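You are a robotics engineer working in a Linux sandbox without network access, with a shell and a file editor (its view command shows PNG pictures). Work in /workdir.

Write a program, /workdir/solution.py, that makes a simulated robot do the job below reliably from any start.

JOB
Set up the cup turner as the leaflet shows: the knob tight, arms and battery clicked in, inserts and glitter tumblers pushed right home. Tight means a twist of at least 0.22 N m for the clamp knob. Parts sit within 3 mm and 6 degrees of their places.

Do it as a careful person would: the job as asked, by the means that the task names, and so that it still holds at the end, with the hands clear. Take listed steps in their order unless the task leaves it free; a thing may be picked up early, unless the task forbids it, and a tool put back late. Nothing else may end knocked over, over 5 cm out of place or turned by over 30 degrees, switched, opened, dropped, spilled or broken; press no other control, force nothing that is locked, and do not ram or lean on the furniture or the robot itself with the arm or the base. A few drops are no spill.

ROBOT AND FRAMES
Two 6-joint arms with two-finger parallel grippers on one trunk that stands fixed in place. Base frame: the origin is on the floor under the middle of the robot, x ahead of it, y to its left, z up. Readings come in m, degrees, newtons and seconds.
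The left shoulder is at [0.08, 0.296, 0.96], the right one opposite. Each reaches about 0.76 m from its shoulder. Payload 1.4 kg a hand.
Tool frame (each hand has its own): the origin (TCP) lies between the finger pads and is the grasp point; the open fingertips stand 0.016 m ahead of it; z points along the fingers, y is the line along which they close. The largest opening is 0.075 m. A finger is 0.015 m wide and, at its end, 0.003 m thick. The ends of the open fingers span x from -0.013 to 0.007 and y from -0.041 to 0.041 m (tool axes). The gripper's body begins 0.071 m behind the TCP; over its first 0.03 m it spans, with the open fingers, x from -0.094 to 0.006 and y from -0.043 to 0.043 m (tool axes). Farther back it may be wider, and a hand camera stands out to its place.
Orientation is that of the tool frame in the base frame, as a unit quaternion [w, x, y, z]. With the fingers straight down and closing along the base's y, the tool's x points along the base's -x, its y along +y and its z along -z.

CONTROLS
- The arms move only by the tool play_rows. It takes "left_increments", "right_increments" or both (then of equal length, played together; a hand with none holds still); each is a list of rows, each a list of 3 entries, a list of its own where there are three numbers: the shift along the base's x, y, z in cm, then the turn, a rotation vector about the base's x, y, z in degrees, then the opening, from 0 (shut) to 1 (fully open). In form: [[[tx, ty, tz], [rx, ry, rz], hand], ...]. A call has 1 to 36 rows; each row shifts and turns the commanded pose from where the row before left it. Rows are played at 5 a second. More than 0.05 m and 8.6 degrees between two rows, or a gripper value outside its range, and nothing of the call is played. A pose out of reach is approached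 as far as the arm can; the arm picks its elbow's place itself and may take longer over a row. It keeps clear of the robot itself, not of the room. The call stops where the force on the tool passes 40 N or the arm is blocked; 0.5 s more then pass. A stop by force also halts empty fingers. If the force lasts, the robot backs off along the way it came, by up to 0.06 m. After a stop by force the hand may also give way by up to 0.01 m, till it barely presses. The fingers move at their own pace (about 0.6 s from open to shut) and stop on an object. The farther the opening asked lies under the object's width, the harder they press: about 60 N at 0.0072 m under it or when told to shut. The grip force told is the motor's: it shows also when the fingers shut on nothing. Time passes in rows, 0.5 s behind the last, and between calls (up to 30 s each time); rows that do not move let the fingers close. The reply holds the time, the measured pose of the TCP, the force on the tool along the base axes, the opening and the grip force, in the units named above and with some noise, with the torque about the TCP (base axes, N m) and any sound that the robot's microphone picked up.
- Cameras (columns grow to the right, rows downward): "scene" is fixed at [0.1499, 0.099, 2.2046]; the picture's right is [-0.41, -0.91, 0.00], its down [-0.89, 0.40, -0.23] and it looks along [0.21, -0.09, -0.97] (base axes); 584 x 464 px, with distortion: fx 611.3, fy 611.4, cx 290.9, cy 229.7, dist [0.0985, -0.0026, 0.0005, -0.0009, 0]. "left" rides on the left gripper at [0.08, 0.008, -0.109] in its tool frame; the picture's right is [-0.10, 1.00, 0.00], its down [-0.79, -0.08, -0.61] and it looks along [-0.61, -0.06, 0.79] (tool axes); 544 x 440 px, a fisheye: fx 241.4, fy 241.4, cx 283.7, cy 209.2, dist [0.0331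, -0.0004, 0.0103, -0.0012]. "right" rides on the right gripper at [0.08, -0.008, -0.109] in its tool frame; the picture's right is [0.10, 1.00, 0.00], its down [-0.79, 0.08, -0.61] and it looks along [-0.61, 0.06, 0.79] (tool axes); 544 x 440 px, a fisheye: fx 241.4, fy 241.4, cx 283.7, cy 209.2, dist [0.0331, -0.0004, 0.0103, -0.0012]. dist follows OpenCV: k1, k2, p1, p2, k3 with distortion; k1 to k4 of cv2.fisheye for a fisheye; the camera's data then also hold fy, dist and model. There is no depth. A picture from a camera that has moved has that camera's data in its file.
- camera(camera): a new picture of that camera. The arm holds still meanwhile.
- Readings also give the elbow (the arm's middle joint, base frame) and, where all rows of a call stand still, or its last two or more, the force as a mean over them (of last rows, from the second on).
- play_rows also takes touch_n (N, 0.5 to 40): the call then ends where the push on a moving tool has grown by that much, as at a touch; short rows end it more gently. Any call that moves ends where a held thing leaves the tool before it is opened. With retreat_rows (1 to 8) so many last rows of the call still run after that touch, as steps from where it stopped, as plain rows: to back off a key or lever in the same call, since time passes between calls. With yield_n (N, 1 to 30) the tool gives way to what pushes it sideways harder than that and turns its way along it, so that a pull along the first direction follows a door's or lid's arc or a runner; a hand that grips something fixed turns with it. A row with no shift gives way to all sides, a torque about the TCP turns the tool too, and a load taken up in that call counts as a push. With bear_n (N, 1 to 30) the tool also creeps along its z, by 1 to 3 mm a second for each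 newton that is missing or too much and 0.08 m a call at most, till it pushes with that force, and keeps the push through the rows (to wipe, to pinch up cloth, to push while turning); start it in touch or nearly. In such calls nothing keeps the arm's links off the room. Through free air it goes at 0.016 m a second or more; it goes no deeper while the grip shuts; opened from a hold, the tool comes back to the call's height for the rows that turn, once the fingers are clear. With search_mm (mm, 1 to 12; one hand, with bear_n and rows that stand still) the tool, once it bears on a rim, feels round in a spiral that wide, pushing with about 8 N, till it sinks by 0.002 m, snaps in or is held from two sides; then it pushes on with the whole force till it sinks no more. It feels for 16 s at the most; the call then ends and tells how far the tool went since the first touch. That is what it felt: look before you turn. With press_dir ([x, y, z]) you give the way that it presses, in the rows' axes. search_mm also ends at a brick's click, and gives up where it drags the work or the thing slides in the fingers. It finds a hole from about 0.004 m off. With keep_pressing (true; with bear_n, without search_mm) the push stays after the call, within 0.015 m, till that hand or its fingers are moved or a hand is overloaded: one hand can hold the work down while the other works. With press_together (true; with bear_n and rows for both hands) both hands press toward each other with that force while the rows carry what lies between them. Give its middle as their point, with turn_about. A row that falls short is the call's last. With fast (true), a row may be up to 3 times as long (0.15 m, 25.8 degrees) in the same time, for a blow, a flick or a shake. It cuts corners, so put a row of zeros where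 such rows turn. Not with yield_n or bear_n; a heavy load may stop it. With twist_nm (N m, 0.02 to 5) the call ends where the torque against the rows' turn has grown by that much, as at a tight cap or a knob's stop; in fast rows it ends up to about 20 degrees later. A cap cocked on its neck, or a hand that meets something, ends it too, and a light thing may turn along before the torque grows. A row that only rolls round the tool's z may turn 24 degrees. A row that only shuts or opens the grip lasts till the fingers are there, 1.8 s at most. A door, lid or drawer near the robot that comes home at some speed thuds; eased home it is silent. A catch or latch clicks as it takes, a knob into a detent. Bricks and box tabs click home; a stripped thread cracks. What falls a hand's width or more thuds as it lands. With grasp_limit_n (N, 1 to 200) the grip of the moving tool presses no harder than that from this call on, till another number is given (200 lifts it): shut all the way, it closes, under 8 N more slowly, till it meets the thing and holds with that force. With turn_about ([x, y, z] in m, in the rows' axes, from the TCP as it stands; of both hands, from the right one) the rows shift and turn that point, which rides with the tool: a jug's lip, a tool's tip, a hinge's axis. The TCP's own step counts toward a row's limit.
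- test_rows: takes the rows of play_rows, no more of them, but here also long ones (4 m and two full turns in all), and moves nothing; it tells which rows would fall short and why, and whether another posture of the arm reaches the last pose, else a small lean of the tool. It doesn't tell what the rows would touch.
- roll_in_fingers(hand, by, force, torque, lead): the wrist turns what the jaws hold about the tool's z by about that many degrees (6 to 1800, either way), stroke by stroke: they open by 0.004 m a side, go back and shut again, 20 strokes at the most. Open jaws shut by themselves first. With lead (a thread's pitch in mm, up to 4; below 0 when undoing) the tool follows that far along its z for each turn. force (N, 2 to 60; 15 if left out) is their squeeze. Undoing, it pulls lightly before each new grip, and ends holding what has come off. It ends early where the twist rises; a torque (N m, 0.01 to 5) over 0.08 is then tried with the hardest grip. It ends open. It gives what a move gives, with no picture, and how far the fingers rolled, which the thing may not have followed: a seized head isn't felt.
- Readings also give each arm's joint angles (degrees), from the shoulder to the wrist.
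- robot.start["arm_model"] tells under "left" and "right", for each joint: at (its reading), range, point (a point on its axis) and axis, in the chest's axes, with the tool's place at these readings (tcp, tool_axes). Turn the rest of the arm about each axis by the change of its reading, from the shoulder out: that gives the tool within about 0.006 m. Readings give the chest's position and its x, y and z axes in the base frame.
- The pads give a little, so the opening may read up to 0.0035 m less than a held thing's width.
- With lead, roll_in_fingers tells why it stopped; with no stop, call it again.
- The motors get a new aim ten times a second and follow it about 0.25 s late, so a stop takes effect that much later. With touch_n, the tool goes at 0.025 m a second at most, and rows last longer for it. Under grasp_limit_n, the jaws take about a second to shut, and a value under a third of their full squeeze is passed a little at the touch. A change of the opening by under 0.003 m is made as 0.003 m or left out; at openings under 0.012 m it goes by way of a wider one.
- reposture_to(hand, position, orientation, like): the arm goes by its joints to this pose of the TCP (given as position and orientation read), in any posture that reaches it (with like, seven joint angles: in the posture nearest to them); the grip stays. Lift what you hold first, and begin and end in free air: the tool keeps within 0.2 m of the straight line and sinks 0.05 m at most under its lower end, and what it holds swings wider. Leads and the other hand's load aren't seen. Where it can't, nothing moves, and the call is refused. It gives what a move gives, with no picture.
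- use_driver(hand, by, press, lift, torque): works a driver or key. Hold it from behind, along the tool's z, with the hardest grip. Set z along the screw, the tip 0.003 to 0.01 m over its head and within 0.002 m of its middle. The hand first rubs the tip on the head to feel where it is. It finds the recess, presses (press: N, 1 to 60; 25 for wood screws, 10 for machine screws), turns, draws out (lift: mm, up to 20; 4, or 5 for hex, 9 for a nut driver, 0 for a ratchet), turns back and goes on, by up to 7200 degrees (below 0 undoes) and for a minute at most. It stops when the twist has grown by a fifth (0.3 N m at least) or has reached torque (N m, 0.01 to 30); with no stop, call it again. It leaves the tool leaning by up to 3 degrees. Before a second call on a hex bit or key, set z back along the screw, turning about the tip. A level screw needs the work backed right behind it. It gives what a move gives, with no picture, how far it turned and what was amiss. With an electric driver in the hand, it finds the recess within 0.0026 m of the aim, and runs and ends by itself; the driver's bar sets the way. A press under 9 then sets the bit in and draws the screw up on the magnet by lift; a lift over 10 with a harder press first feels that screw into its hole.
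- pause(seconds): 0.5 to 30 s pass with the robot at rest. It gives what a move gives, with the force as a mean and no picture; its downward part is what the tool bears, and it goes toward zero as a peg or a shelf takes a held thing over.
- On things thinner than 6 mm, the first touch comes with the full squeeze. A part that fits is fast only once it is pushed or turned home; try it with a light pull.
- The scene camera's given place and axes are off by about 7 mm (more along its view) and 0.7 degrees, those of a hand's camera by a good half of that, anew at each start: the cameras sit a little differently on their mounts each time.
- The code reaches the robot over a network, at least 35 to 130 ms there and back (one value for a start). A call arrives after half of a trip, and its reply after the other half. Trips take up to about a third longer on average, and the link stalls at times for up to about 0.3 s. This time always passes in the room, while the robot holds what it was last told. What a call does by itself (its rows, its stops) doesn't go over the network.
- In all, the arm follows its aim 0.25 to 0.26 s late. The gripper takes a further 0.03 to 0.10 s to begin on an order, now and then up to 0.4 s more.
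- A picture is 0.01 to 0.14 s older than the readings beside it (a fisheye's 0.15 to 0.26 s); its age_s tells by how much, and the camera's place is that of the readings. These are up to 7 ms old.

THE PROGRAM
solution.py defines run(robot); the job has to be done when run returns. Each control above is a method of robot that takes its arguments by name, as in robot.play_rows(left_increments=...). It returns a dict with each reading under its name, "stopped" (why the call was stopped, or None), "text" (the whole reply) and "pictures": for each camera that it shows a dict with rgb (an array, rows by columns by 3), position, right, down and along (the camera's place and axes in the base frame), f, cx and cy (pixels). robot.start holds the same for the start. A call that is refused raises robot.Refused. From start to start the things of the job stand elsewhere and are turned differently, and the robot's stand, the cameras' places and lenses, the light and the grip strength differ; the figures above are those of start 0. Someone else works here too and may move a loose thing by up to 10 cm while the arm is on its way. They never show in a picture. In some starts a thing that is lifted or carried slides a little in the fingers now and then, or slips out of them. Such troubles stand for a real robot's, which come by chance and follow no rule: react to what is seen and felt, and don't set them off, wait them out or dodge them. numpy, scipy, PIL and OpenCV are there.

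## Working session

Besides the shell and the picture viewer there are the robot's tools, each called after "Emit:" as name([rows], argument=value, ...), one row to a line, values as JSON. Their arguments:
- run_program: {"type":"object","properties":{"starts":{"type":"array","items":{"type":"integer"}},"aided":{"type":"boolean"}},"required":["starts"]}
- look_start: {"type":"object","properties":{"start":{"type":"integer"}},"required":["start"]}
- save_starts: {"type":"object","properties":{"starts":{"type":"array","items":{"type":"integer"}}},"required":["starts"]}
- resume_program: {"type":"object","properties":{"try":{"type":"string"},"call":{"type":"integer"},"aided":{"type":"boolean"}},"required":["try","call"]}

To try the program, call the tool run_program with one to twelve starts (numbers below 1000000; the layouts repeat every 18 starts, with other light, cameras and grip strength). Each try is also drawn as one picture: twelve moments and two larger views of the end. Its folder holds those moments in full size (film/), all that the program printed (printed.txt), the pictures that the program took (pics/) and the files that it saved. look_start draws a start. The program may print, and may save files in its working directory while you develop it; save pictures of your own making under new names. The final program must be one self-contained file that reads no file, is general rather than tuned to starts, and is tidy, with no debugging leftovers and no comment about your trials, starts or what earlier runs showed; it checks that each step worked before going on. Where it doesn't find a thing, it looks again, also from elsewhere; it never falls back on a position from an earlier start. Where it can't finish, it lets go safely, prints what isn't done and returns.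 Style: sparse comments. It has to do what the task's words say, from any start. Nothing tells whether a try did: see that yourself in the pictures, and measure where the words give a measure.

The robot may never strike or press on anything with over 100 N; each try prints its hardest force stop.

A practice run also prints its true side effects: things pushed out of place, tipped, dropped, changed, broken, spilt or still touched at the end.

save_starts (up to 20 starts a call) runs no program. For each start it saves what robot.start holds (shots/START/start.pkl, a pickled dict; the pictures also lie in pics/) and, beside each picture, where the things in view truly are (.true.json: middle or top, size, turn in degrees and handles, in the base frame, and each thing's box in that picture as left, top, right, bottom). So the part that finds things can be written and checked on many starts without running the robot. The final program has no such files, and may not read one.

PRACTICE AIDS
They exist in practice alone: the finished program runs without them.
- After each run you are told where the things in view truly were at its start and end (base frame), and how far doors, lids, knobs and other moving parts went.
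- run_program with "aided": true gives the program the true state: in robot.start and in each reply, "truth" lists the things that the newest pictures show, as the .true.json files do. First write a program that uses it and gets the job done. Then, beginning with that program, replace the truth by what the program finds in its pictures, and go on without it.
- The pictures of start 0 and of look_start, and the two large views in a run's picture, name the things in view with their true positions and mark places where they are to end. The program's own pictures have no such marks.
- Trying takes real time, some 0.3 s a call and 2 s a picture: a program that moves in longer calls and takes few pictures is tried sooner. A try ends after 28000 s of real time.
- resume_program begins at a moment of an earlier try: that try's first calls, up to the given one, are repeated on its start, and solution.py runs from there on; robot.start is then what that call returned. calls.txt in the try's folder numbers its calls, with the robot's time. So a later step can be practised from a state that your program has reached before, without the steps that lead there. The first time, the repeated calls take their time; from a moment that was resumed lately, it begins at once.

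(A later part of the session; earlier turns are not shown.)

```bash
cd /workdir; cat dev/p7_job.py
```

```text
# ---------------------------------------------------------------- handling parts

def squeezed(local, grasp):
    """A part's pose in the hand once the pads have squared and centred it."""
    point = apply(local @ grasp, (0, 0, PAD_AHEAD * MM))
    return pose(point * (1, 0, 1), rot(np.cross((local @ grasp)[:3, 1], EY))) @ pose(-point) @ local


class Handler:
    """Takes parts up, carries them and puts them down."""

    def __init__(self, world):
        self.world, self.planner, self.base = world, Planner(world), world.base

    def grip(self, part, move):
        """Shut the hand on a part; tells False if the part turns out to lie elsewhere."""
        world, hand = self.world, move.hand

        def tool():
            return moved(part.T @ move.grasp, move.aside * EX)

        world.park(world.other(hand))
        hand.preshape(move.width + 2 * move.room)
        hand.shunned.append(tool())
        world.travel(hand, moved(tool(), HOVER * EZ))
        found = inspect(world, hand, part)
        if found:
            hand.creep(tool(), -EZ, (35, 22, 12))
            part.slack = resting(part.T, 1.5, 1.5, 0.1 if part is self.base else 1)
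            found = world.look(hand, part).shows(part) > 0.33 or inspect(world, hand, part)
        if found:
            hand.creep(tool(), -EZ, (5, 1.5, 0))
            hand.jaws(0)
            LOG("GRIP", part.kind, "%.1f of %.1f" % (hand.width / MM, move.width / MM), P6(inv(tool()) @ hand.T))
            if abs(hand.width - move.width) > (5 * MM if move.width > 6 * MM else 3 * MM) or hand.width < 0.4 * MM:
                part.lost = True
                raise Trouble("the %s hand missed the %s" % (hand.side, part.kind))
            hand.hold(part)
        hand.shunned.pop()
        return found

    def take(self, part, move):
        hand = move.hand
        if self.grip(part, move):
            part.local = squeezed(part.local, move.grasp)
            if part.kind == "knob" and hand.width < 30 * MM < move.width:
                part.local = part.local @ turn(EZ, 30)
            hand.hold(part)
            hand.rise(HOVER, speed=0.015)
            self.world.look(hand)

    def release(self, hand, room, parent=None):
        hand.jaws(hand.width + 2 * room + 1 * MM)
        part = hand.drop()
        part.attach(parent)
        hand.rise(HOVER)
        return part

    def put(self, hand, place, room):
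        world, part = self.world, hand.held
        LOG("PUT", part.kind, P6(inv(world.board.T) @ place.T), describe(place.T @ inv(part.local)))
        world.travel(hand, moved(place.T @ inv(part.local), 0.03 * EZ))
        world.look(hand)
        hand.creep(place.T @ inv(part.local), -EZ, (18, 10, 5, 1.5, -1.5))
        self.release(hand, room)
        part.T = place.T
        inspect(world, hand, part)

    def fetch(self, part, goals):
        """Get a part into a hand that can take it to one of the goals; gives the hand, that place and its room."""
        for _ in range(7):
            planned = []
            if part.lost:
                seek(self.world, part)
            if not isinstance(part.parent, Hand):
                move = self.planner.next_move(part, goals())
                planned = [move.place] * (not move.place.final)
                self.take(part, move)
            if isinstance(part.parent, Hand):
                hand = part.parent
                place, room = self.planner.onward(hand, lambda: planned, goals)
                if place.final:
                    return hand, place, room
                if not planned:
                    hand.shunned += [place.T @ inv(part.local) for place in goals()[:24]]
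                self.put(hand, place, room)
        raise Trouble("the %s can't be got hold of" % part.kind)

    def set_aside(self, part, path):
        """Take a part off the base's path, to where it will be easy to mount from."""
        keep_out = [new_part("base", T) for T in path[::4] + path[-1:]]
        later = [place for seat in seats(keep_out[-1]) if seat.kind == part.kind for place in seat.places()]
        self.put(*self.fetch(part, lambda: self.planner.rated(part, self.planner.stops(part, keep_out, True, 24), later)))

    def drag_base(self, path):
        """Slide the base along the path by its post, with some of its weight taken up."""
        move, path = plan_drag(self.planner, path)
        LOG("DRAG", move.hand.side, describe(self.base.T @ move.grasp), len(path), P6(inv(self.world.board.T) @ path[-1]))
        if self.grip(self.base, move):
            hand, grasp = move.hand, inv(self.base.local)
            hand.step(0.007 * EZ, speed=0.004)
            lift = (hand.T @ inv(grasp))[2, 3] - path[0][2, 3]
            hand.follow([moved(T @ grasp, lift * EZ) for T in path], 0.01)
            hand.step(-0.007 * EZ, speed=0.004)
            hand.relax()
            self.release(hand, move.room)
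            self.base.T = path[-1]
            inspect(self.world, hand, self.base)
            LOG("DRAGGED", P6(inv(self.world.board.T) @ self.base.T))

    def arrange_base(self):
        """Bring the base to where both hands can work on it, clearing its way first."""
        for _ in range(10):
            path, blocking = plan_base(self.world)
            if blocking:
                self.set_aside(blocking[0], path)
            elif path:
                self.drag_base(path)
            else:
                break

    def watch(self, hand, *sought):
        """Look at the base and these parts; it is trouble if the base has been moved."""
        self.base.slack = resting(self.base.T, 1.5, 0.8, 0.05)
        view = self.world.look(hand, self.base, *sought)
        if view.shows(self.base) < 0.35 and not inspect(self.world, hand, self.base):
            raise Trouble("the base has been moved")
        return view


# ---------------------------------------------------------------- the job

POCKETED = {"motor": (49.6, 46, 62), "battery": (44, 30, 42)}
HOPS = ((2.7, 0), (-2.7, 0), (0, 2.5), (0, -2.5), (5, 0), (-5, 0))
TIGHT = 0.36


class Job(Handler):
    def __init__(self, world):
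        super().__init__(world)
        self.seats, self.entering = seats(self.base), None

    def line_up(self, hand, seat, aim):
        """Bring the held part to aim, given in its seat's frame, looking on the way."""
        part, under = hand.held, [seat.on.part] if seat.on else []

        def tool():
            return seat.T @ aim @ inv(part.local)

        self.world.park(self.world.other(hand))
        before = np.array([moved(tool(), -0.016 * seat.direction + up * EZ) for up in (0.025, 0.012, 0)])
        room = clearance(swept(before, hand.skin()), self.world.lying(under), 8 * MM)
        self.world.travel(hand, before[(np.minimum(hand.reaches(before), 4) + room / MM).argmax()])
        self.watch(hand)
        hand.go(moved(tool(), -0.018 * seat.direction), speed=0.012)
        for marks in ((13, 9.5, 6.5), (4.5, 3, 1.5, 0)):
            self.watch(hand, *under)
            hand.creep(tool(), seat.direction, marks)
        LOG("LINED", seat.name, P6(inv(seat.T @ aim) @ part.T), describe(hand.T))

    def corner_in(self, hand, seat):
        """Dip one corner into the pocket, draw it into the pocket's corner and stand the part up there."""
        def tipped(toward, degrees, inside, depth):
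            corner = pose((toward - EZ) * POCKETED[seat.kind] / 2 * MM)
            lean = corner @ turn(np.cross(EZ, toward), degrees) @ inv(corner)
            return pose((seat.engaged - depth * MM) * EZ - toward * inside * MM) @ lean

        def tool(*stage):
            return seat.T @ tipped(*stage) @ inv(hand.held.local)

        def handiness(toward):
            tools = np.array([tool(toward, 6, 0, depth) for depth in (5, -10, -30)])
            room = clearance(swept(tools, np.vstack([finger_skin(hand.width), BODY_SKIN])), self.world.lying()).min()
            return min(hand.reaches(tools).min(), 30) + 6 * min(room / MM, 5)

        corner = max((np.array([x, y, 0]) for x in (1, -1) for y in (1, -1)), key=handiness)
        LOG("CORNER", corner, "%.0f" % handiness(corner))
        self.line_up(hand, seat, tipped(corner, 6, 2, -2))
        self.entering = seat
        lead = hand.aim @ inv(hand.read)
        for stage in ((6, 2, 5), (6, -6, 5), (3, -6, 5), (0, -5, 6), (0, -2.5, 8), (0, 0, 9)):
            hand.play(hand.rows_along([lead @ hand.calibration.reading(tool(corner, *stage))], 0.003))
            LOG("  stage", stage, P6(inv(seat.T) @ hand.held.T))

    def slide(self, hand, seat):
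        """Push the held part in lightly. Where it meets the rim, try a little to the side, first of all the way
        that the camera judges worst; where it jams, circle. Tells whether it went in."""
        way, start, travel = seat.direction, hand.T, seat.offsets()[0]
        limit, newtons = (4.5, 1.5) if seat.kind in AXLE else (8, 3)
        sight = seat.part.T[:3, 3] - (hand.T @ hand.mount)[:3, 3]
        across = unit(np.cross(way, sight))
        hops = [(np.cross(across, way) * a + across * b) * MM for a, b in HOPS]
        for hop in [None] + (hops if travel > seat.engaged > 5 * MM else []):
            if hop is not None:
                hand.creep(moved(start, hop), way, (1.5, 1.5, 0))
            push = Push(hand, way, seat.part.T[:3, 3])
            run = travel - (push.origin - start[:3, 3]) @ way
            for radius in (2, 3.5, 5, 0):
                push.until(limit, run + 8 * MM, newtons)
                short = run - push.gained
                if short < seat.catch + 4 * MM or not radius or short > seat.engaged - 4 * MM and radius > 2:
                    break
                push.circle(radius * MM)
            if seat.kind == "battery" and push.depth > run - 6 * MM:
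                push.until(24, run + 20 * MM, 4)
            push.ease()
            LOG("  hop", hop is not None and hop / MM, "short %.1f" % (short / MM))
            if short < max(seat.enough, seat.engaged - 5 * MM):
                break
        self.watch(hand)
        LOG("SLID", seat.name, "travel %.1f" % (travel / MM), "offsets %.1f %.1f %.1f" % tuple(np.divide(seat.offsets(), (MM, MM, 1))))
        return seat.offsets()[0] < seat.enough

    def insert(self, seat):
        hand, place, room = self.fetch(seat.part, seat.places)
        self.world.link.clicked = False
        if seat.kind in POCKETED:
            self.corner_in(hand, seat)
        else:
            self.line_up(hand, seat, pose(-(seat.engaged + 2 * MM) * seat.way, (inv(seat.T) @ place.T)[:3, :3]))
            self.entering = seat
        if not self.slide(hand, seat):
            hand.step(-seat.direction * (seat.engaged - seat.offsets()[0] + 0.018), speed=0.006)
            self.entering = None
            raise Trouble("the %s didn't go in" % seat.name)
        self.entering, seat.fast, seat.presses = None, self.world.link.clicked, 0
        self.release(hand, room, self.base)
        self.examine(seat, hand)

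    def examine(self, seat, hand):
        """Measure how a part sits; one that isn't in its seat is loose again."""
        part, same = seat.part, seat.nearest(seat.part.T)
        part.T = seat.T @ pose(-seat.way * max(seat.offsets()[0], 0)) @ same
        mm, degrees = (0.4, 0.6) if seat.kind in AXLE else (0.5, (1, 1, 8)) if seat.kind == "knob" else (1.5, 1.5)
        part.slack = spread(np.where(seat.way, 2.5, mm), degrees, inv(same))
        quality = self.watch(hand, part).shows(part)
        if quality < 0.35:
            part.attach(None)
            inspect(self.world, hand, part)
        short, aside, angle = seat.offsets()
        leeway = 3 if seat.fast or seat.kind in AXLE + ("knob",) else 1
        inside = short < max(3 * MM, seat.engaged - 3 * MM) and aside < leeway * 2.6 * MM and angle < leeway * 5
        part.attach(self.base if inside else None)
        LOG("SITS", seat.name, "%.2f" % quality, "offsets %.1f %.1f %.1f" % (short / MM, aside / MM, angle), inside, seat.fast)

    def tighten(self, seat):
        """Screw the knob down in strokes, and at last by small steps till the twist has risen enough."""
        world, knob = self.world, seat.part
        phase = turn(EZ, heading(knob.local[:3, 0]))

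        def axis():
            return seat.T @ shift(z=7.5) @ phase

        hand, grasp, span = plan_turning(world, axis())
        LOG("TURN", hand.side, describe(axis() @ grasp), span)
        world.park(world.other(hand))
        hand.preshape(0.044)
        hand.shunned.append(axis() @ grasp)
        world.travel(hand, moved(axis() @ grasp, 0.03 * EZ))
        free, wary = [], False
        for count in range(3600 // span):
            if count % 4 == 0:
                knob.slack = spread((0.3, 0.3, 1.5), (0.3, 0.3, 8))
                self.watch(hand, knob)
            hand.creep(axis() @ grasp, -EZ, (12, 4, 0) if count == 0 else (0,))
            hand.jaws(0)
            if not 0.025 < hand.width < 0.036:
                raise Trouble("the hand missed the knob")
            lead, start = inv(hand.read) @ hand.aim, hand.T

            def aims(first, last):
                return [hand.calibration.reading(T) @ lead for T in stroke(axis(), grasp, first, last, 1.5)[1:]]

            def turned():
                return wrap(heading(start[:3, 1]) - heading(hand.T[:3, 1]))

            twists = []
            if not wary:
                wary = bool(hand.play(hand.rows_along(aims(0, -span), 0.02), twist_nm=0.2)["stopped"])
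                free += [hand.twist] * (not wary)
            for angle in np.arange(max(turned(), 0) + 4, span + 12, 3) if wary else ():
                hand.play(hand.rows_along(aims(1 - angle, -angle), 0.02), rest=1)
                twists.append(hand.twist - np.median(free[-5:] or [0.1]))
                seat.fast = len(twists) > 2 and np.median(twists[-3:]) > TIGHT
                if seat.fast:
                    break
            LOG("  stroke", count, "w%.1f" % (hand.width / MM), "turned %.0f" % turned(), "Mz %.2f" % hand.twist, *["%.2f" % t for t in twists])
            wary, angle = wary and np.median(twists[-3:] or [1]) > 0.1, turned()
            knob.local = moved(knob.local, -EZ * np.clip(seat.offsets()[0], 0, angle / 360 * MM)) @ turn(EZ, -angle)
            if twists:
                hand.relax()
            hand.jaws(0.044)
            if seat.fast:
                break
            phase = phase @ turn(EZ, wrap(-angle, 60))
            hand.go(*stroke(axis(), grasp, -angle - wrap(-angle, 60), 0), speed=0.02)
        hand.shunned.pop()
        hand.rise(HOVER)
        self.examine(seat, hand)

    def touch(self, hand, tool, way, *sought):
        """Bring the fingertips to just short of tool(), the pose in which they touch."""
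        hand.preshape(TIPS)
        hand.shunned.append(tool())
        self.world.travel(hand, moved(tool(), -0.018 * way))
        self.watch(hand, *sought)
        hand.creep(tool(), way, (12, 8, 4.5))
        hand.shunned.pop()
        return apply(hand.T, (0, 0, 0.016))

    def push_home(self, seat):
        """Push a part onto its axle with the fingertips, while the other hand holds the turner down."""
        world, part = self.world, seat.part
        tail = apply(part.T, (part.shape.corners[:, 0].min(), 0, 0)) + 0.014 * EZ * (seat.kind == "insert")
        run = max(seat.offsets()[0], 0)
        hand, tool, hold = plan_press(world, seat, tail, run)
        LOG("PRESS", hand.side, describe(tool), describe(hold), P6(inv(self.base.T) @ hold))
        helper, tool, hold = world.other(hand), inv(part.T) @ tool, inv(self.base.T) @ hold
        world.park(hand)
        brace = Push(helper, -EZ, self.touch(helper, lambda: self.base.T @ hold, -EZ))
        brace.until(27, 0.03, 6)
        push = Push(hand, seat.direction, self.touch(hand, lambda: part.T @ tool, seat.direction), brace)
        push.until(27 if seat.catch else 16, run + 0.035, 2.8)
        self.pressed(seat, push)
        brace.ease()
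        helper.rise(0.04)
        hand.step(0.035 * EZ - 0.01 * seat.direction)
        self.examine(seat, hand)

    def press_down(self, seat):
        part = seat.part
        hand, tool = plan_top_press(self.world, part, apply(part.T, (0, 0, part.shape.corners[:, 2].max())))
        LOG("PRESS", hand.side, describe(tool))
        tool = inv(part.T) @ tool
        self.world.park(self.world.other(hand))
        push = Push(hand, -EZ, self.touch(hand, lambda: part.T @ tool, -EZ))
        push.until(34, 0.035, 4)
        self.pressed(seat, push)
        hand.rise(0.035)
        self.examine(seat, hand)

    def pressed(self, seat, push):
        """End a push. A catch that stays silent under two hard pushes had taken before."""
        seat.presses += push.force > (22 if seat.catch else 12) or push.hand.load > 33
        seat.fast = self.world.link.clicked or seat.presses > bool(seat.catch)
        self.world.link.clicked = False
        push.ease(0.005)
        seat.part.T = moved(seat.part.T, seat.direction * seat.offsets()[0] * seat.fast)

    def home(self, seat):
        if seat.part is None or seat.part.parent is not self.base:
            return False
        if seat.catch:
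            return seat.fast and seat.offsets()[0] < 2.5 * MM
        return seat.offsets()[0] < (1.5 if seat.kind in AXLE and not seat.fast else 3) * MM

    def work_on(self, seat):
        if seat.part.parent is not self.base:
            if len(self.world.group(self.base)) == 1 and not isinstance(seat.part.parent, Hand):
                self.arrange_base()
            self.insert(seat)
        elif seat.kind == "knob":
            self.tighten(seat)
        elif seat.kind in AXLE:
            self.push_home(seat)
        else:
            self.press_down(seat)

    def recover(self, seat, failures):
        """Free the hands after trouble, and find out how things stand."""
        world, entering, self.entering = self.world, self.entering, None
        for hand in world.hands:
            if hand.held and (entering or hand.held is self.base):
                hand.relax()
                self.release(hand, 5 * MM, entering and self.base)
            elif hand.T[2, 3] < TABLE_LEVEL + 0.17:
                if not hand.held and hand.opening == 0:
                    hand.jaws(hand.width + 0.012)
                hand.go(world.raised(hand, hand.T, hand.T[2, 3] + 0.04), speed=0.01)
        hand = peek(world, apply(self.base.T, (0, 0, 0.04)), hidden=world.group(self.base))
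        if hand:
            inspect(world, hand, self.base)
            if seat.part.parent is self.base:
                self.examine(seat, hand)
        for hand in world.hands:
            if hand.held and (failures % 3 == 0 or hand.held is not seat.part):
                hand.shunned.append(seat.T @ seat.nearest(hand.held.T) @ inv(hand.held.local))
                self.put(hand, *self.planner.onward(hand))
        for part in world.parts:
            if part.lost:
                seek(world, part)

    def mount(self, seat):
        taken = [other.part for other in self.seats]
        loose = [part for part in self.world.parts if part.kind == seat.kind and part not in taken]
        seat.part = seat.part or max(loose, key=lambda part: part.T[1, 3])
        failures, shaken = 0, False
        for _ in range(16):
            try:
                if shaken:
                    self.recover(seat, failures)
                shaken = False
                if self.home(seat):
                    LOG("HOME", seat.name)
                    return
                self.work_on(seat)
            except Trouble as trouble:
                print("%s: %s" % (seat.name, trouble))
                LOG("TROUBLE", seat.name, trouble)
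                failures, shaken = failures + 1, True
        raise Trouble("the %s could not be fitted" % seat.name)

    def check(self):
        """Look once more at the parts that the later steps could have nudged."""
        for seat in self.seats[-3:]:
            hand = peek(self.world, seat.part.T[:3, 3], hidden=[seat.part])
            if hand:
                self.examine(seat, hand)
            self.mount(seat)

    def finish(self):
        """Put down what is held and take both hands out of the way."""
        for hand in self.world.hands:
            try:
                if hand.held:
                    self.put(hand, *self.planner.onward(hand))
                self.world.park(hand)
            except Trouble as trouble:
                print(trouble)


def run(robot):
    world = World(robot)
    TRUTH(world, "start")
    try:
        survey(world)
    except Trouble as trouble:
        print("Nothing is done:", trouble)
        return
    job = Job(world)
    try:
        for seat in job.seats:
            job.mount(seat)
        job.check()
    except Trouble as trouble:
        print("Stopped:", trouble)
    job.finish()
    left = [seat.name for seat in job.seats if not job.home(seat)]
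    print("Not done: " + ", ".join(left) if left else "The cup turner is set up.")
    TRUTH(world, "end")
```

```bash
cd /workdir; cat dev/p4a_world.py
```

```text
# ---------------------------------------------------------------- the work place

ASIDES = [np.zeros(3)] + [apply(turn(EZ, a), (far, 0, 0.01)) for far in (0.02, 0.05) for a in (180, 135, 225, 90, 270, 45, 315, 0)]


def clearance(points, parts, most=0.03):
    """The least distance from the parts of each set of points (n, m, 3), up to most."""
    least = np.full(len(points), most)
    flat = points.reshape(-1, 3)
    low, high = flat.min(0) - most, flat.max(0) + most
    for part in parts:
        T = part.T
        corners = apply(T, part.shape.corners)
        a, b = corners.min(0), corners.max(0)
        if (a < high).all() and (b > low).all():
            near = np.nonzero(((flat > a - most) & (flat < b + most)).all(1))[0]
            if len(near):
                np.minimum.at(least, near // points.shape[1], part.shape.distance(apply(inv(T), flat[near])))
    return least


def swept(poses, points):
    poses = np.asarray(poses)
    return points @ np.swapaxes(poses[:, :3, :3], 1, 2) + poses[:, None, :3, 3]


def line(A, B, step=0.015):
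    distance, angle = gap(A, B)
    n = int(max(distance / step, angle / 6)) + 1
    return [blend(A, B, (k + 1) / n) for k in range(n)]


def resting(T, mm, degrees, tilt=0.15):
    """The spread of a thing that lies on something."""
    return spread((mm, mm, 0.15 + 0.6 * tilt), (tilt, tilt, degrees), level(T))


class World:
    """What the program believes about the table, kept up to date by the hands' pictures."""

    def __init__(self, robot):
        self.link = Link(robot)
        self.hands = [Hand(self.link, side) for side in ("left", "right")]
        self.board, self.base = None, None
        self.fixtures, self.parts = [], []

    def set_board(self, T):
        self.board = new_part("board", T)
        self.fixtures = [self.board] + [new_part(kind, np.eye(4), self.board) for kind in ("table", "leaflet", "wall")]

    def other(self, hand):
        return self.hands[1 - self.hands.index(hand)]

    def lying(self, but=()):
        return [part for part in self.parts if not isinstance(part.parent, Hand) and part not in but]

    def known(self, but=()):
        return [part for part in self.lying(but) if not (part.lost or part.parent and part.parent.lost)]

    def obstacles(self, hand, but=()):
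        return self.fixtures + self.lying(but) + self.other(hand).bulk()

    def group(self, part):
        return [part] + [child for child in self.parts if child.parent is part and not child.lost]

    def look(self, hand, *sought):
        view = self.register(hand.picture(), *sought)
        return view if view.quality > 0.33 else self.register(hand.picture(), *sought)

    def register(self, view, *sought):
        """Fit the hand, the parts and what it holds to a picture; sought parts may be further off."""
        hand = view.hand
        hand.place(view)
        if hand.held:
            view.own.append(new_part(hand.held.kind, inv(hand.mount) @ hand.held.local, view))
        scene = self.scenery(hand)
        doubt = adjoint(inv(hand.mount)) @ hand.calibration.doubt(view.read)
        free = {view: (view.local, doubt), **{part: (part.local, part.slack) for part in self.known()}}
        unsure = [member for part in sought if norm(part.slack[:3]) > 4 * MM for member in self.group(part)]
        for scale in (1, 2.5):
            view.local = free[view][0]
            if locate(view, view, [self.board] + self.known(unsure), scene, doubt * scale) > 0.4:
                free[view] = free[view][0], doubt * scale
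                break
        for part in sought:
            locate(view, part, self.group(part), scene, part.slack)
        edges = Edges(view, [self.board] + self.known(), scene, 4)
        counts = dict(zip(edges.parts, np.bincount(edges.who, minlength=len(edges.parts))))
        free = {thing: prior for thing, prior in free.items()
                if thing is view or thing in sought or sum(counts.get(p, 0) for p in self.group(thing)) >= 10}
        cover = adjust([edges], free, (2.0, 1.4, 1.0, 1.0))
        view.quality = edges.quality()
        view.seen = {part: (counts[part], edges.quality(np.array([p in self.group(part) for p in edges.parts])[edges.who]))
                     for part in edges.parts}
        for thing, (prior, _) in free.items():
            if view.quality < 0.28 or thing is not view and view.shows(thing) < 0.25:
                thing.local = prior
            elif thing is view:
                carry = adjoint(hand.mount)
                hand.calibration.learn(view.read, view.T @ inv(hand.mount), carry @ cover[view] @ carry.T)
            else:
                floor = resting(thing.T, 0.4, 0.3, 0.03) if thing.parent is None else spread(0.15, 0.2)
                thing.slack = np.linalg.cholesky(cover[thing] + floor @ floor.T)
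        hand.update()
        if hand.held:
            self.refit_held(hand, view, scene)
        return view

    def refit_held(self, hand, view, scene):
        """Measure how the held part lies in the fingers, and whether it has slid."""
        rider = view.own[-1]

        def fit(mm, degrees):
            rider.local = inv(hand.mount) @ hand.held_at
            sigma = spread((mm, 0.8, mm), (1.5, degrees, 1.5), inv(hand.held_at))
            return locate(view, rider, [rider], scene, sigma, give=0.4), rider.local

        steady = fit(1.3, 2)
        slid = fit(6, 9) if steady[0] < 0.55 else steady
        if slid[0] > max(steady[0] + 0.09, 0.4):
            hand.held_at = hand.mount @ slid[1]
            steady = fit(1.3, 2)
        view.held_quality, rider.local = steady
        hand.held.local = hand.mount @ rider.local

    def scenery(self, hand):
        return self.fixtures[:2] + self.known() + self.other(hand).bulk()

    def raised(self, hand, T, height):
        """T brought up to that height, and drawn towards the shoulder if need be."""
        T = moved(T, max(0, height - T[2, 3]) * EZ)
        inward = unit((hand.linkage.points[0] - T[:3, 3]) * (1, 1, 0))
        options = np.array([moved(T, inward * 0.015 * k) for k in range(12)])
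        return options[np.argmax(hand.reaches(options) > 2)]

    def route(self, hand, goal, margin=0.02):
        """A free way to the goal: up, across, down."""
        start, points, obstacles = hand.T, hand.skin(), self.obstacles(hand)
        ends = clearance(swept([start, goal], points), obstacles) - 1.5 * MM
        least = min(0, *hand.reaches(np.array([start, goal]))) - 3

        def free(path):
            path = np.array(path)
            away = [norm(path[:, :3, 3] - T[:3, 3], axis=1) for T in (start, goal)]
            needed = np.minimum(margin, np.minimum(ends[0] + 0.08 * away[0], ends[1] + 0.08 * away[1]))
            q = hand.linkage.inverse(path)
            if hand.reaches(path).min() < least or np.abs(np.diff(q, axis=0, prepend=q[:1])).max() > 20 * DEG:
                return False
            return (clearance(swept(path, points), obstacles) > needed).all()

        def way_up(T, height):
            if T[2, 3] >= height:
                return [T]
            for aside in ASIDES:
                bend = moved(T, aside)
                path = [T] + line(T, bend)[:len(aside.nonzero()[0]) * 9] + line(bend, self.raised(hand, bend, height))
                if free(path):
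                    return path
            return None

        def swing(qa, qb):
            n = int(np.abs(qb - qa).max() / (3 * DEG)) + 2
            return list(hand.linkage.forward(qa + np.outer(np.arange(1, n + 1) / n, qb - qa))[0])

        def candidates():
            pairs, rng = [], np.random.default_rng(0)
            near = norm((goal - start)[:2, 3]) < 0.06
            for height in np.r_[[0, 0.82] * int(near), np.arange(0.85, 1.07, 0.03)]:
                up = way_up(start, height)
                down = up and way_up(goal, height)
                if down:
                    pairs.append((up, down, hand.linkage.inverse(np.array([up[-1], down[-1]]))))
                    yield up, swing(*pairs[-1][2]), down
                    yield up, line(up[-1], down[-1]), down
            for k in range(60 * bool(pairs)):
                up, down, (qa, qb) = pairs[rng.integers(len(pairs))]
                via = qa + rng.uniform(size=6) * (qb - qa) + rng.normal(size=6) * (5 + k / 3) * DEG
                yield up, swing(qa, via) + swing(via, qb), down

        paths = (up[1:] + across[:-1] + down[::-1] for up, across, down in candidates() if free(across))
        return next(filter(hand.may, itertools.islice(paths, 15)), None) if hand.reaches(goal) > -8 else None

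    def travel(self, hand, goal, speed=0.04):
        hand.strayed()
        path = self.route(hand, goal)
        if path is None:
            raise Trouble("no free way for the %s hand" % hand.side)
        hand.go(*path, speed=speed)
        if hand.strayed():
            raise Trouble("the %s hand was held up on its way" % hand.side)

    def park(self, hand):
        y = np.clip(self.board.T[1, 3] + hand.sign * 0.46, -0.42, 0.48)
        goal = pose((0.26, y, 1.0)) @ turn(EY, -10) @ DOWN
        if gap(hand.T, goal)[0] > 0.03:
            self.travel(hand, goal)
```

```bash
cd /workdir; cat dev/p5_grasp.py dev/p6a_seats.py
```

```text
# ---------------------------------------------------------------- grasps

PAD_AHEAD = 10.0
HOVER = 0.05


def round_pinches(places, width, step=15):
    return [((x, 0, 0), T[:3, 1], width, cost) for x, cost in places for T in turns(EX, step, 180)]


# Point between the pads, closing axis, width (mm) and how little it is liked.
PINCHES = {
    "base": [((BLOCK_X, POST_Y, 80), axis, 14, 0) for axis in (EX, EY)],
    "motor": [((0, 0, 12), EY, 46, 0), ((0, 0, 22), EY, 46, 0.5), ((0, 0, 24), EX, 49.6, 1.0), ((0, 0, -12), EX, 49.6, 2),
              ((0, 0, -12), EY, 46, 2), ((0, 0, 0), EZ, 62, 2)],
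    "bar": [((0, y, z), EX, 27.4, abs(y) / 40 + (z - 4) / 3) for y in (-50, -25, 0, 25, 50) for z in (4, 6)],
    "knob": [((0, 0, z), T[:3, 0], 29.4, cost) for z, cost in ((4, 0), (0, 2)) for T in turns(EZ, 60, 180)]
    + [((0, 0, 5), T[:3, 1], 33.5, 1.5) for T in turns(EZ, 60, 180)],
    "pan": [((x, 0, 4.5), EY, 58, abs(x) / 50) for x in (-25, 0, 25)]
    + [((x, 0, 6), EX, 2, 2.5) for x in (-51, 51)] + [((x, 0, -2), EY, 58, 3) for x in (-30, 0, 30)],
    "arm": [((39, 0, 0), axis, 24, 0) for axis in (EY, EZ)] + round_pinches([(15, 1.5)], 15.8) + round_pinches([(-25, 4)], 15.8, 30),
    "insert": round_pinches([(-6, 0)], 50),
    **{kind: round_pinches([(-15, 0)], 56.2) + round_pinches([(-38, 3), (10, 3), (35, 5)], 56.2, 30) for kind in ("red", "blue")},
    "battery": [((0, 0, 9), EY, 30, 0), ((0, -4, 7), EX, 44, 0.3), ((0, -4, 0), EZ, 42, 0.6),
                ((0, 4, 7), EX, 44, 0.6), ((0, 4, 0), EZ, 42, 0.8), ((0, 0, -6), EY, 30, 1)],
}
SYMMETRIES = {"motor": [np.eye(4)], "bar": turns(EZ, 180), "knob": turns(EZ, 15), "pan": turns(EZ, 180),
              "arm": turns(EX, 90), "insert": [A @ B for A in turns(EZ, 180) for B in turns(EX, 15)],
              "red": turns(EX, 15), "blue": turns(EX, 15), "battery": [np.eye(4)]}
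# The sides that a part can be put down on, and how little each is liked.
STANCES = {"motor": {0: 0, 1: 1, 2: 1, 3: 1, 5: 1}, "bar": {0: 0}, "pan": {0: 0, 3: 4, 5: 1}, "knob": {0: 0, 3: 0.3, 5: 1},
           "arm": {0: 0}, "battery": {0: 0, 1: 0.3, 2: 0, 3: 0.3, 4: 0.3, 5: 1}, "insert": {4: 0}, "red": {4: 0}, "blue": {4: 0}}


class Grasps:
    """All the ways to take one kind of part: the tool's poses in the part's frame."""

    def __init__(self, kind):
        found = []
        for point, axis, width, cost in PINCHES[kind]:
            first = unit(np.cross(axis, EX if abs(axis[0]) < 0.01 else EZ))
            for y in (axis, -axis):
                start = pose(np.array(point) * MM, np.c_[np.cross(y, first), y, first])
                found += [(start @ T @ shift(z=-PAD_AHEAD), width * MM, cost) for T in turns(EY, 10)]
        T, width, cost = map(np.array, zip(*found))
        free = clearance(swept(T, BODY_SKIN), [new_part(kind, np.eye(4))]) > 6 * MM
        self.T, self.width, self.cost = T[free], width[free], cost[free] / 2
        hands = [np.vstack([finger_skin(w + 6 * MM), BODY_SKIN]) for w in self.width]
        hull = ConvexHull(hands[0]).vertices
        self.outline = np.array([apply(T, points[hull]) for T, points in zip(self.T, hands)])


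def awkwardness(hand, tools, lift=HOVER, least=5):
    """How awkward each of these poses is for the hand; inf where it can't be had."""
    tilt = np.arccos(np.clip(-tools[:, 2, 2], -1, 1)) / DEG
    cost = np.full(len(tools), np.inf)
    k = np.nonzero(tilt < 66)[0]
    tools = tools[k]
    room = np.minimum(hand.reaches(tools), hand.reaches(tools + pose(lift * EZ) - np.eye(4)) + 3)
    awkward = ((tilt[k] - 20) / 40) ** 2 + 8 / np.maximum(room, 1) + 2 * tools[:, 2, 1] ** 2
    for T in hand.shunned:
        awkward += 4 * (norm(tools[:, :3, 3] - T[:3, 3], axis=1) < 0.04) * ((tools[:, :3, :3] * T[:3, :3]).sum((1, 2)) > 2.85)
    cost[k] = np.where(room > least, awkward, np.inf)
    return cost


class Place:
    """A pose for a part, and the straight way that it is moved to get there."""

    def __init__(self, T, way=-EZ, run=0.0, final=False, floor=TABLE_LEVEL, cost=0.0):
        self.T, self.way, self.run, self.final, self.floor, self.cost = T, way, run, final, floor, cost


class Move:
    """One lift of a part: the hand, its grasp, where it goes, the room beside the fingers, and how far they draw it in."""

    def __init__(self, hand, grasp, width, place, room, aside=0.0):
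        self.hand, self.grasp, self.width, self.place, self.room, self.aside = hand, grasp, width, place, room, aside


class Planner:
    LIFT_COST = 5.0

    def __init__(self, world):
        self.world = world
        self.grasps = {kind: Grasps(kind) for kind in PINCHES}

    def finger_room(self, hand, part, place, grasp, width, gaps=(8, 5, 3), spare=2.5 * MM):
        """How far (m) the fingers can open to each side there, or 0 if the hand doesn't fit."""
        obstacles, itself = self.world.fixtures + self.world.lying([part]), [new_part(part.kind, place.T)] * (part is not hand.held)
        tool = place.T @ grasp
        poses = [moved(tool, EZ * h) for h in (0, 0.015, 0.03, HOVER)]
        poses += [moved(tool, -place.way * s) for s in np.arange(place.run, 0, -0.015)]
        if clearance(swept(poses, BODY_SKIN), obstacles).min() < spare + 4.5 * MM or hand.reaches(poses[-1]) < -3:
            return 0
        for side in np.array(gaps) * MM:
            fingers = swept(poses, finger_skin(min(width + 2 * side, FULL_WIDTH)))
            least = min(clearance(fingers, obstacles[:2]).min() + 1.3 * MM, clearance(fingers, obstacles[2:]).min())
            if least > spare and clearance(fingers[:4], itself).min() > 0:
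                return side
        return 0

    def spots(self, part, keep_out, count):
        """Free places on the board or the table, far from other things and from each other."""
        grid = np.array([(x, y, 0) for x in range(-165, 136, 20) for y in range(-480, 481, 20)]) * MM
        inside = np.array(BOARD_SIZE) * MM / 2 - np.abs(grid[:, :2])
        grid[inside.min(1) < 0, 2] = -BOARD_THICKNESS * MM
        grid = apply(self.world.board.T, grid)
        others = np.vstack([apply(p.T, SKINS[p.kind]) for p in self.world.lying([part]) + keep_out])
        room = np.minimum(cKDTree(others[:, :2]).query(grid[:, :2])[0], np.abs(inside.min(1)) + 0.012)
        merit = np.minimum(room, 0.07) - 0.02 * (inside.min(1) < 0) - 0.1 * np.abs(grid[:, 0] - 0.36) - count / 400 * np.abs(grid[:, 1])
        found = []
        for k in np.argsort(-merit):
            if room[k] > 0.028 and len(found) < count and all(norm(grid[k] - p) > 0.22 / count ** 0.5 for p in found):
                found.append(grid[k])
        return found

    def stops(self, part, keep_out=(), final=False, count=10):
        """Places where the part could be put down."""
        stances = [(max(twins(part.kind, SIDES[k]), key=lambda T: T[2, :3] @ part.T[2, :3]), cost) for k, cost in STANCES[part.kind].items()]
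        stances = [(moved(S, -apply(S, FOOTING[part.kind])[:, 2].min() * EZ), cost) for S, cost in stances]
        poses, costs = map(np.array, zip(*[(pose(p) @ Y @ S, cost) for p in self.spots(part, list(keep_out), count)
                                           for Y in turns(EZ, 15) for S, cost in stances]))
        points = swept(poses, SKINS[part.kind][::3])
        free = clearance(points, self.world.lying([part]) + list(keep_out) + self.world.fixtures[2:]) > 0.014
        local = apply(inv(self.world.board.T), points)
        inside = (np.array(BOARD_SIZE) * MM / 2 - np.abs(local[..., :2])).min(-1)
        off = local[..., 2].min(1) < -4 * MM
        good = free & np.where(off, inside.max(1) < -6 * MM, inside.min(1) > -4 * MM) & (local[..., 0].min(1) > -0.195)
        return [Place(poses[k], final=final, floor=points[k, :, 2].min(), cost=costs[k] + 0.4 * off[k]) for k in np.nonzero(good)[0]]

    def costs(self, part, places):
        """For each place, the cost of each of the left hand's grasps and then of the right hand's."""
        grasps = self.grasps[part.kind]
        cost = np.array([np.hstack([awkwardness(hand, place.T @ grasps.T) + grasps.cost + place.cost for hand in self.world.hands])
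                         for place in places])
        cost[np.tile([(grasps.outline @ place.T[2, :3]).min(1) + place.T[2, 3] < place.floor + MM for place in places], 2)] = np.inf
        return cost

    def rated(self, part, stops, goals):
        """The stops, each made dearer by the cost of a lift from there to a goal."""
        if stops:
            for stop, cost in zip(stops, self.costs(part, stops) + self.costs(part, goals).min(0)):
                stop.cost += min(np.sort(cost)[3], 2 * self.LIFT_COST)
        return stops

    def chain(self, part, places, lifts, aside):
        """The cheapest series of at most that many lifts from where the part lies to a final place."""
        grasps, hands = self.grasps[part.kind], self.world.hands
        places = [Place(moved(part.T, aside * EX))] + places
        cost = self.costs(part, places)
        if aside:
            across = (np.abs((part.T @ grasps.T)[:, 0, 1]) > 0.9) & (grasps.width + 2 * aside < FULL_WIDTH - 8 * MM)
            cost[0, ~np.tile(across, 2)] = np.inf
        final = np.array([place.final for place in places])
        rooms, n = {}, len(grasps.T)
        for _ in range(2500):
            to_go, choices = np.where(final, 0.0, np.inf), []
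            for _ in range(lifts):
                arrive = cost + to_go[:, None]
                total = cost + arrive[1:].min(0) + self.LIFT_COST
                choices.append((total.argmin(1), arrive[1:].argmin(0) + 1))
                to_go = np.where(final, 0.0, total.min(1))
            if np.isinf(to_go[0]):
                break
            here, moves, known = 0, [], len(rooms)
            for best, target in reversed(choices):
                g, there = best[here], target[best[here]]
                hand, grasp, width = hands[g // n], grasps.T[g % n], grasps.width[g % n]
                for end in {here, there} - {end for end in (here, there) if (end, g) in rooms}:
                    gaps = [aside / MM + 4] if aside and not end else (8, 5, 3)
                    rooms[end, g] = self.finger_room(hand, part, places[end], grasp, width, gaps)
                    cost[end, g] += 0.3 * max(0.008 / rooms[end, g] - 1, 0) if rooms[end, g] else np.inf
                moves.append(Move(hand, grasp, width, places[there], rooms[here, g], aside))
                here = there
                if final[here]:
                    break
            if known == len(rooms):
                return to_go[0], moves
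        return np.inf, []

    def next_move(self, part, goals):
        """The first lift on the way to a goal. A part too near the robot is drawn away from it by the closing fingers."""
        cost, moves = self.chain(part, goals, 1, 0)
        for bound, count, aside in ((2 * self.LIFT_COST + 2, 10, 0), (3 * self.LIFT_COST + 4, 45, 0), (100, 120, 0), (100, 20, 0.018)):
            if cost > bound:
                other = self.chain(part, goals + self.stops(part, count=count), 4, aside)
                cost, moves = other if other[0] < cost else (cost, moves)
        if not moves:
            raise Trouble("there is no way to take the " + part.kind)
        LOG("PLAN", part.kind, "%.1f" % cost, [(m.hand.side, describe(m.place.T @ m.grasp), P6(m.grasp), m.room, m.aside) for m in moves])
        return moves[0]

    def onward(self, hand, *choices):
        """Where to take the held part, as it lies in the fingers: the easiest place of the first choice that
        has one, or else a place to put it down."""
        part = hand.held
        grasp = inv(part.local)
        for places in itertools.chain((choice() for choice in choices), (self.stops(part, count=n) for n in (10, 45))):
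            tools = np.array([place.T @ grasp for place in places]).reshape(-1, 4, 4)
            costs = awkwardness(hand, tools, 0.02, 0) + [place.cost for place in places]
            for spare, k in itertools.product((2 * MM, -0.5 * MM), np.argsort(costs)[:min(30, np.isfinite(costs).sum())]):
                room = self.finger_room(hand, part, places[k], grasp, hand.width, (8, 5, 3, 2), spare)
                if room:
                    return places[k], room
        raise Trouble("there is nowhere to put the " + part.kind)

# ---------------------------------------------------------------- where the parts belong

SHAFT_Z, BAR_TOP = POCKET_FLOOR + 40, POCKET_FLOOR + 72
ARM_X = -15.2
INSERT_X = ARM_X - 2.6 - 26
TUMBLER_X = INSERT_X - 26 - 4 + 50
AXLE = ("arm", "insert", "red", "blue")


class Seat:
    """A part's place on the base and the way it goes in. It slides in over the length engaged (mm), the last
    of which (catch) it has to be screwed or snapped; on is the seat that it hangs on. It may be let go when it is
    no more than enough short of home."""

    def __init__(self, base, name, kind, at, way, engaged, catch=0.0, on=None):
        self.base, self.name, self.kind, self.local, self.way, self.on = base, name, kind, shift(*at), way, on
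        self.engaged, self.catch = engaged * MM, catch * MM
        self.enough = 7 * MM if kind == "pan" else max(self.catch + 4 * MM, self.engaged - 0.015)
        self.part, self.fast, self.presses = None, False, 0

    @property
    def T(self):
        if self.on is None or self.on.part is None:
            return self.base.T @ self.local
        return self.on.part.T @ inv(self.on.nearest(self.on.part.T)) @ inv(self.on.local) @ self.local

    @property
    def direction(self):
        return self.T[:3, :3] @ self.way

    def nearest(self, T):
        """Of the turns with which the part fits here, the one nearest to the pose T."""
        same = np.array(ALIKE.get(self.kind, [np.eye(4)]) if self.kind != "knob" else turns(EZ, 2))
        return same[(same[:, :3, :3] * (inv(self.T) @ T)[:3, :3]).sum((1, 2)).argmax()]

    def offsets(self):
        """How far the part is short of home and beside its way (m), and how far it is turned (degrees)."""
        off = inv(self.T) @ self.part.T @ inv(self.nearest(self.part.T))
        along = off[:3, 3] @ self.way
        return -along, norm(off[:3, 3] - along * self.way), norm(rotvec(off)) / DEG

    def places(self):
        T, way = self.T, self.direction
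        return [Place(T @ same, way, self.engaged + 0.012, True) for same in SYMMETRIES[self.kind]]


def seats(base):
    """The leaflet's steps 2 to 9, in order."""
    def pair(name, kinds, x, z, *entry, on=(None, None)):
        return [Seat(base, side + name, kind, (x, y, z), *entry, on=under)
                for side, kind, y, under in zip(("left ", "right "), kinds, STATIONS, on)]

    motors = pair("motor", ["motor"] * 2, BLOCK_X, POCKET_FLOOR + 31, -EZ, 14)
    bar = Seat(base, "clamp bar", "bar", (BLOCK_X, POST_Y, BAR_TOP - 5), -EZ, 8)
    knob = Seat(base, "clamp knob", "knob", (BLOCK_X, POST_Y, BAR_TOP + 10.5), -EZ, 14, 5.5)
    pans = pair("drip pan", ["pan"] * 2, PAN_X, PLATE_TOP + 8.5, -EZ, 2)
    arms = pair("arm", ["arm"] * 2, ARM_X, SHAFT_Z, EX, 17, 2.3, on=motors)
    inserts = pair("insert", ["insert"] * 2, INSERT_X, SHAFT_Z, EX, 50, on=arms)
    tumblers = pair("tumbler", ["red", "blue"], TUMBLER_X, SHAFT_Z, EX, 96, on=inserts)
    battery = Seat(base, "battery", "battery", (*DOCK, PLATE_TOP + 21), -EZ, 12, 2.5)
    return motors + [bar, knob] + pans + arms + inserts + tumblers + [battery]
```

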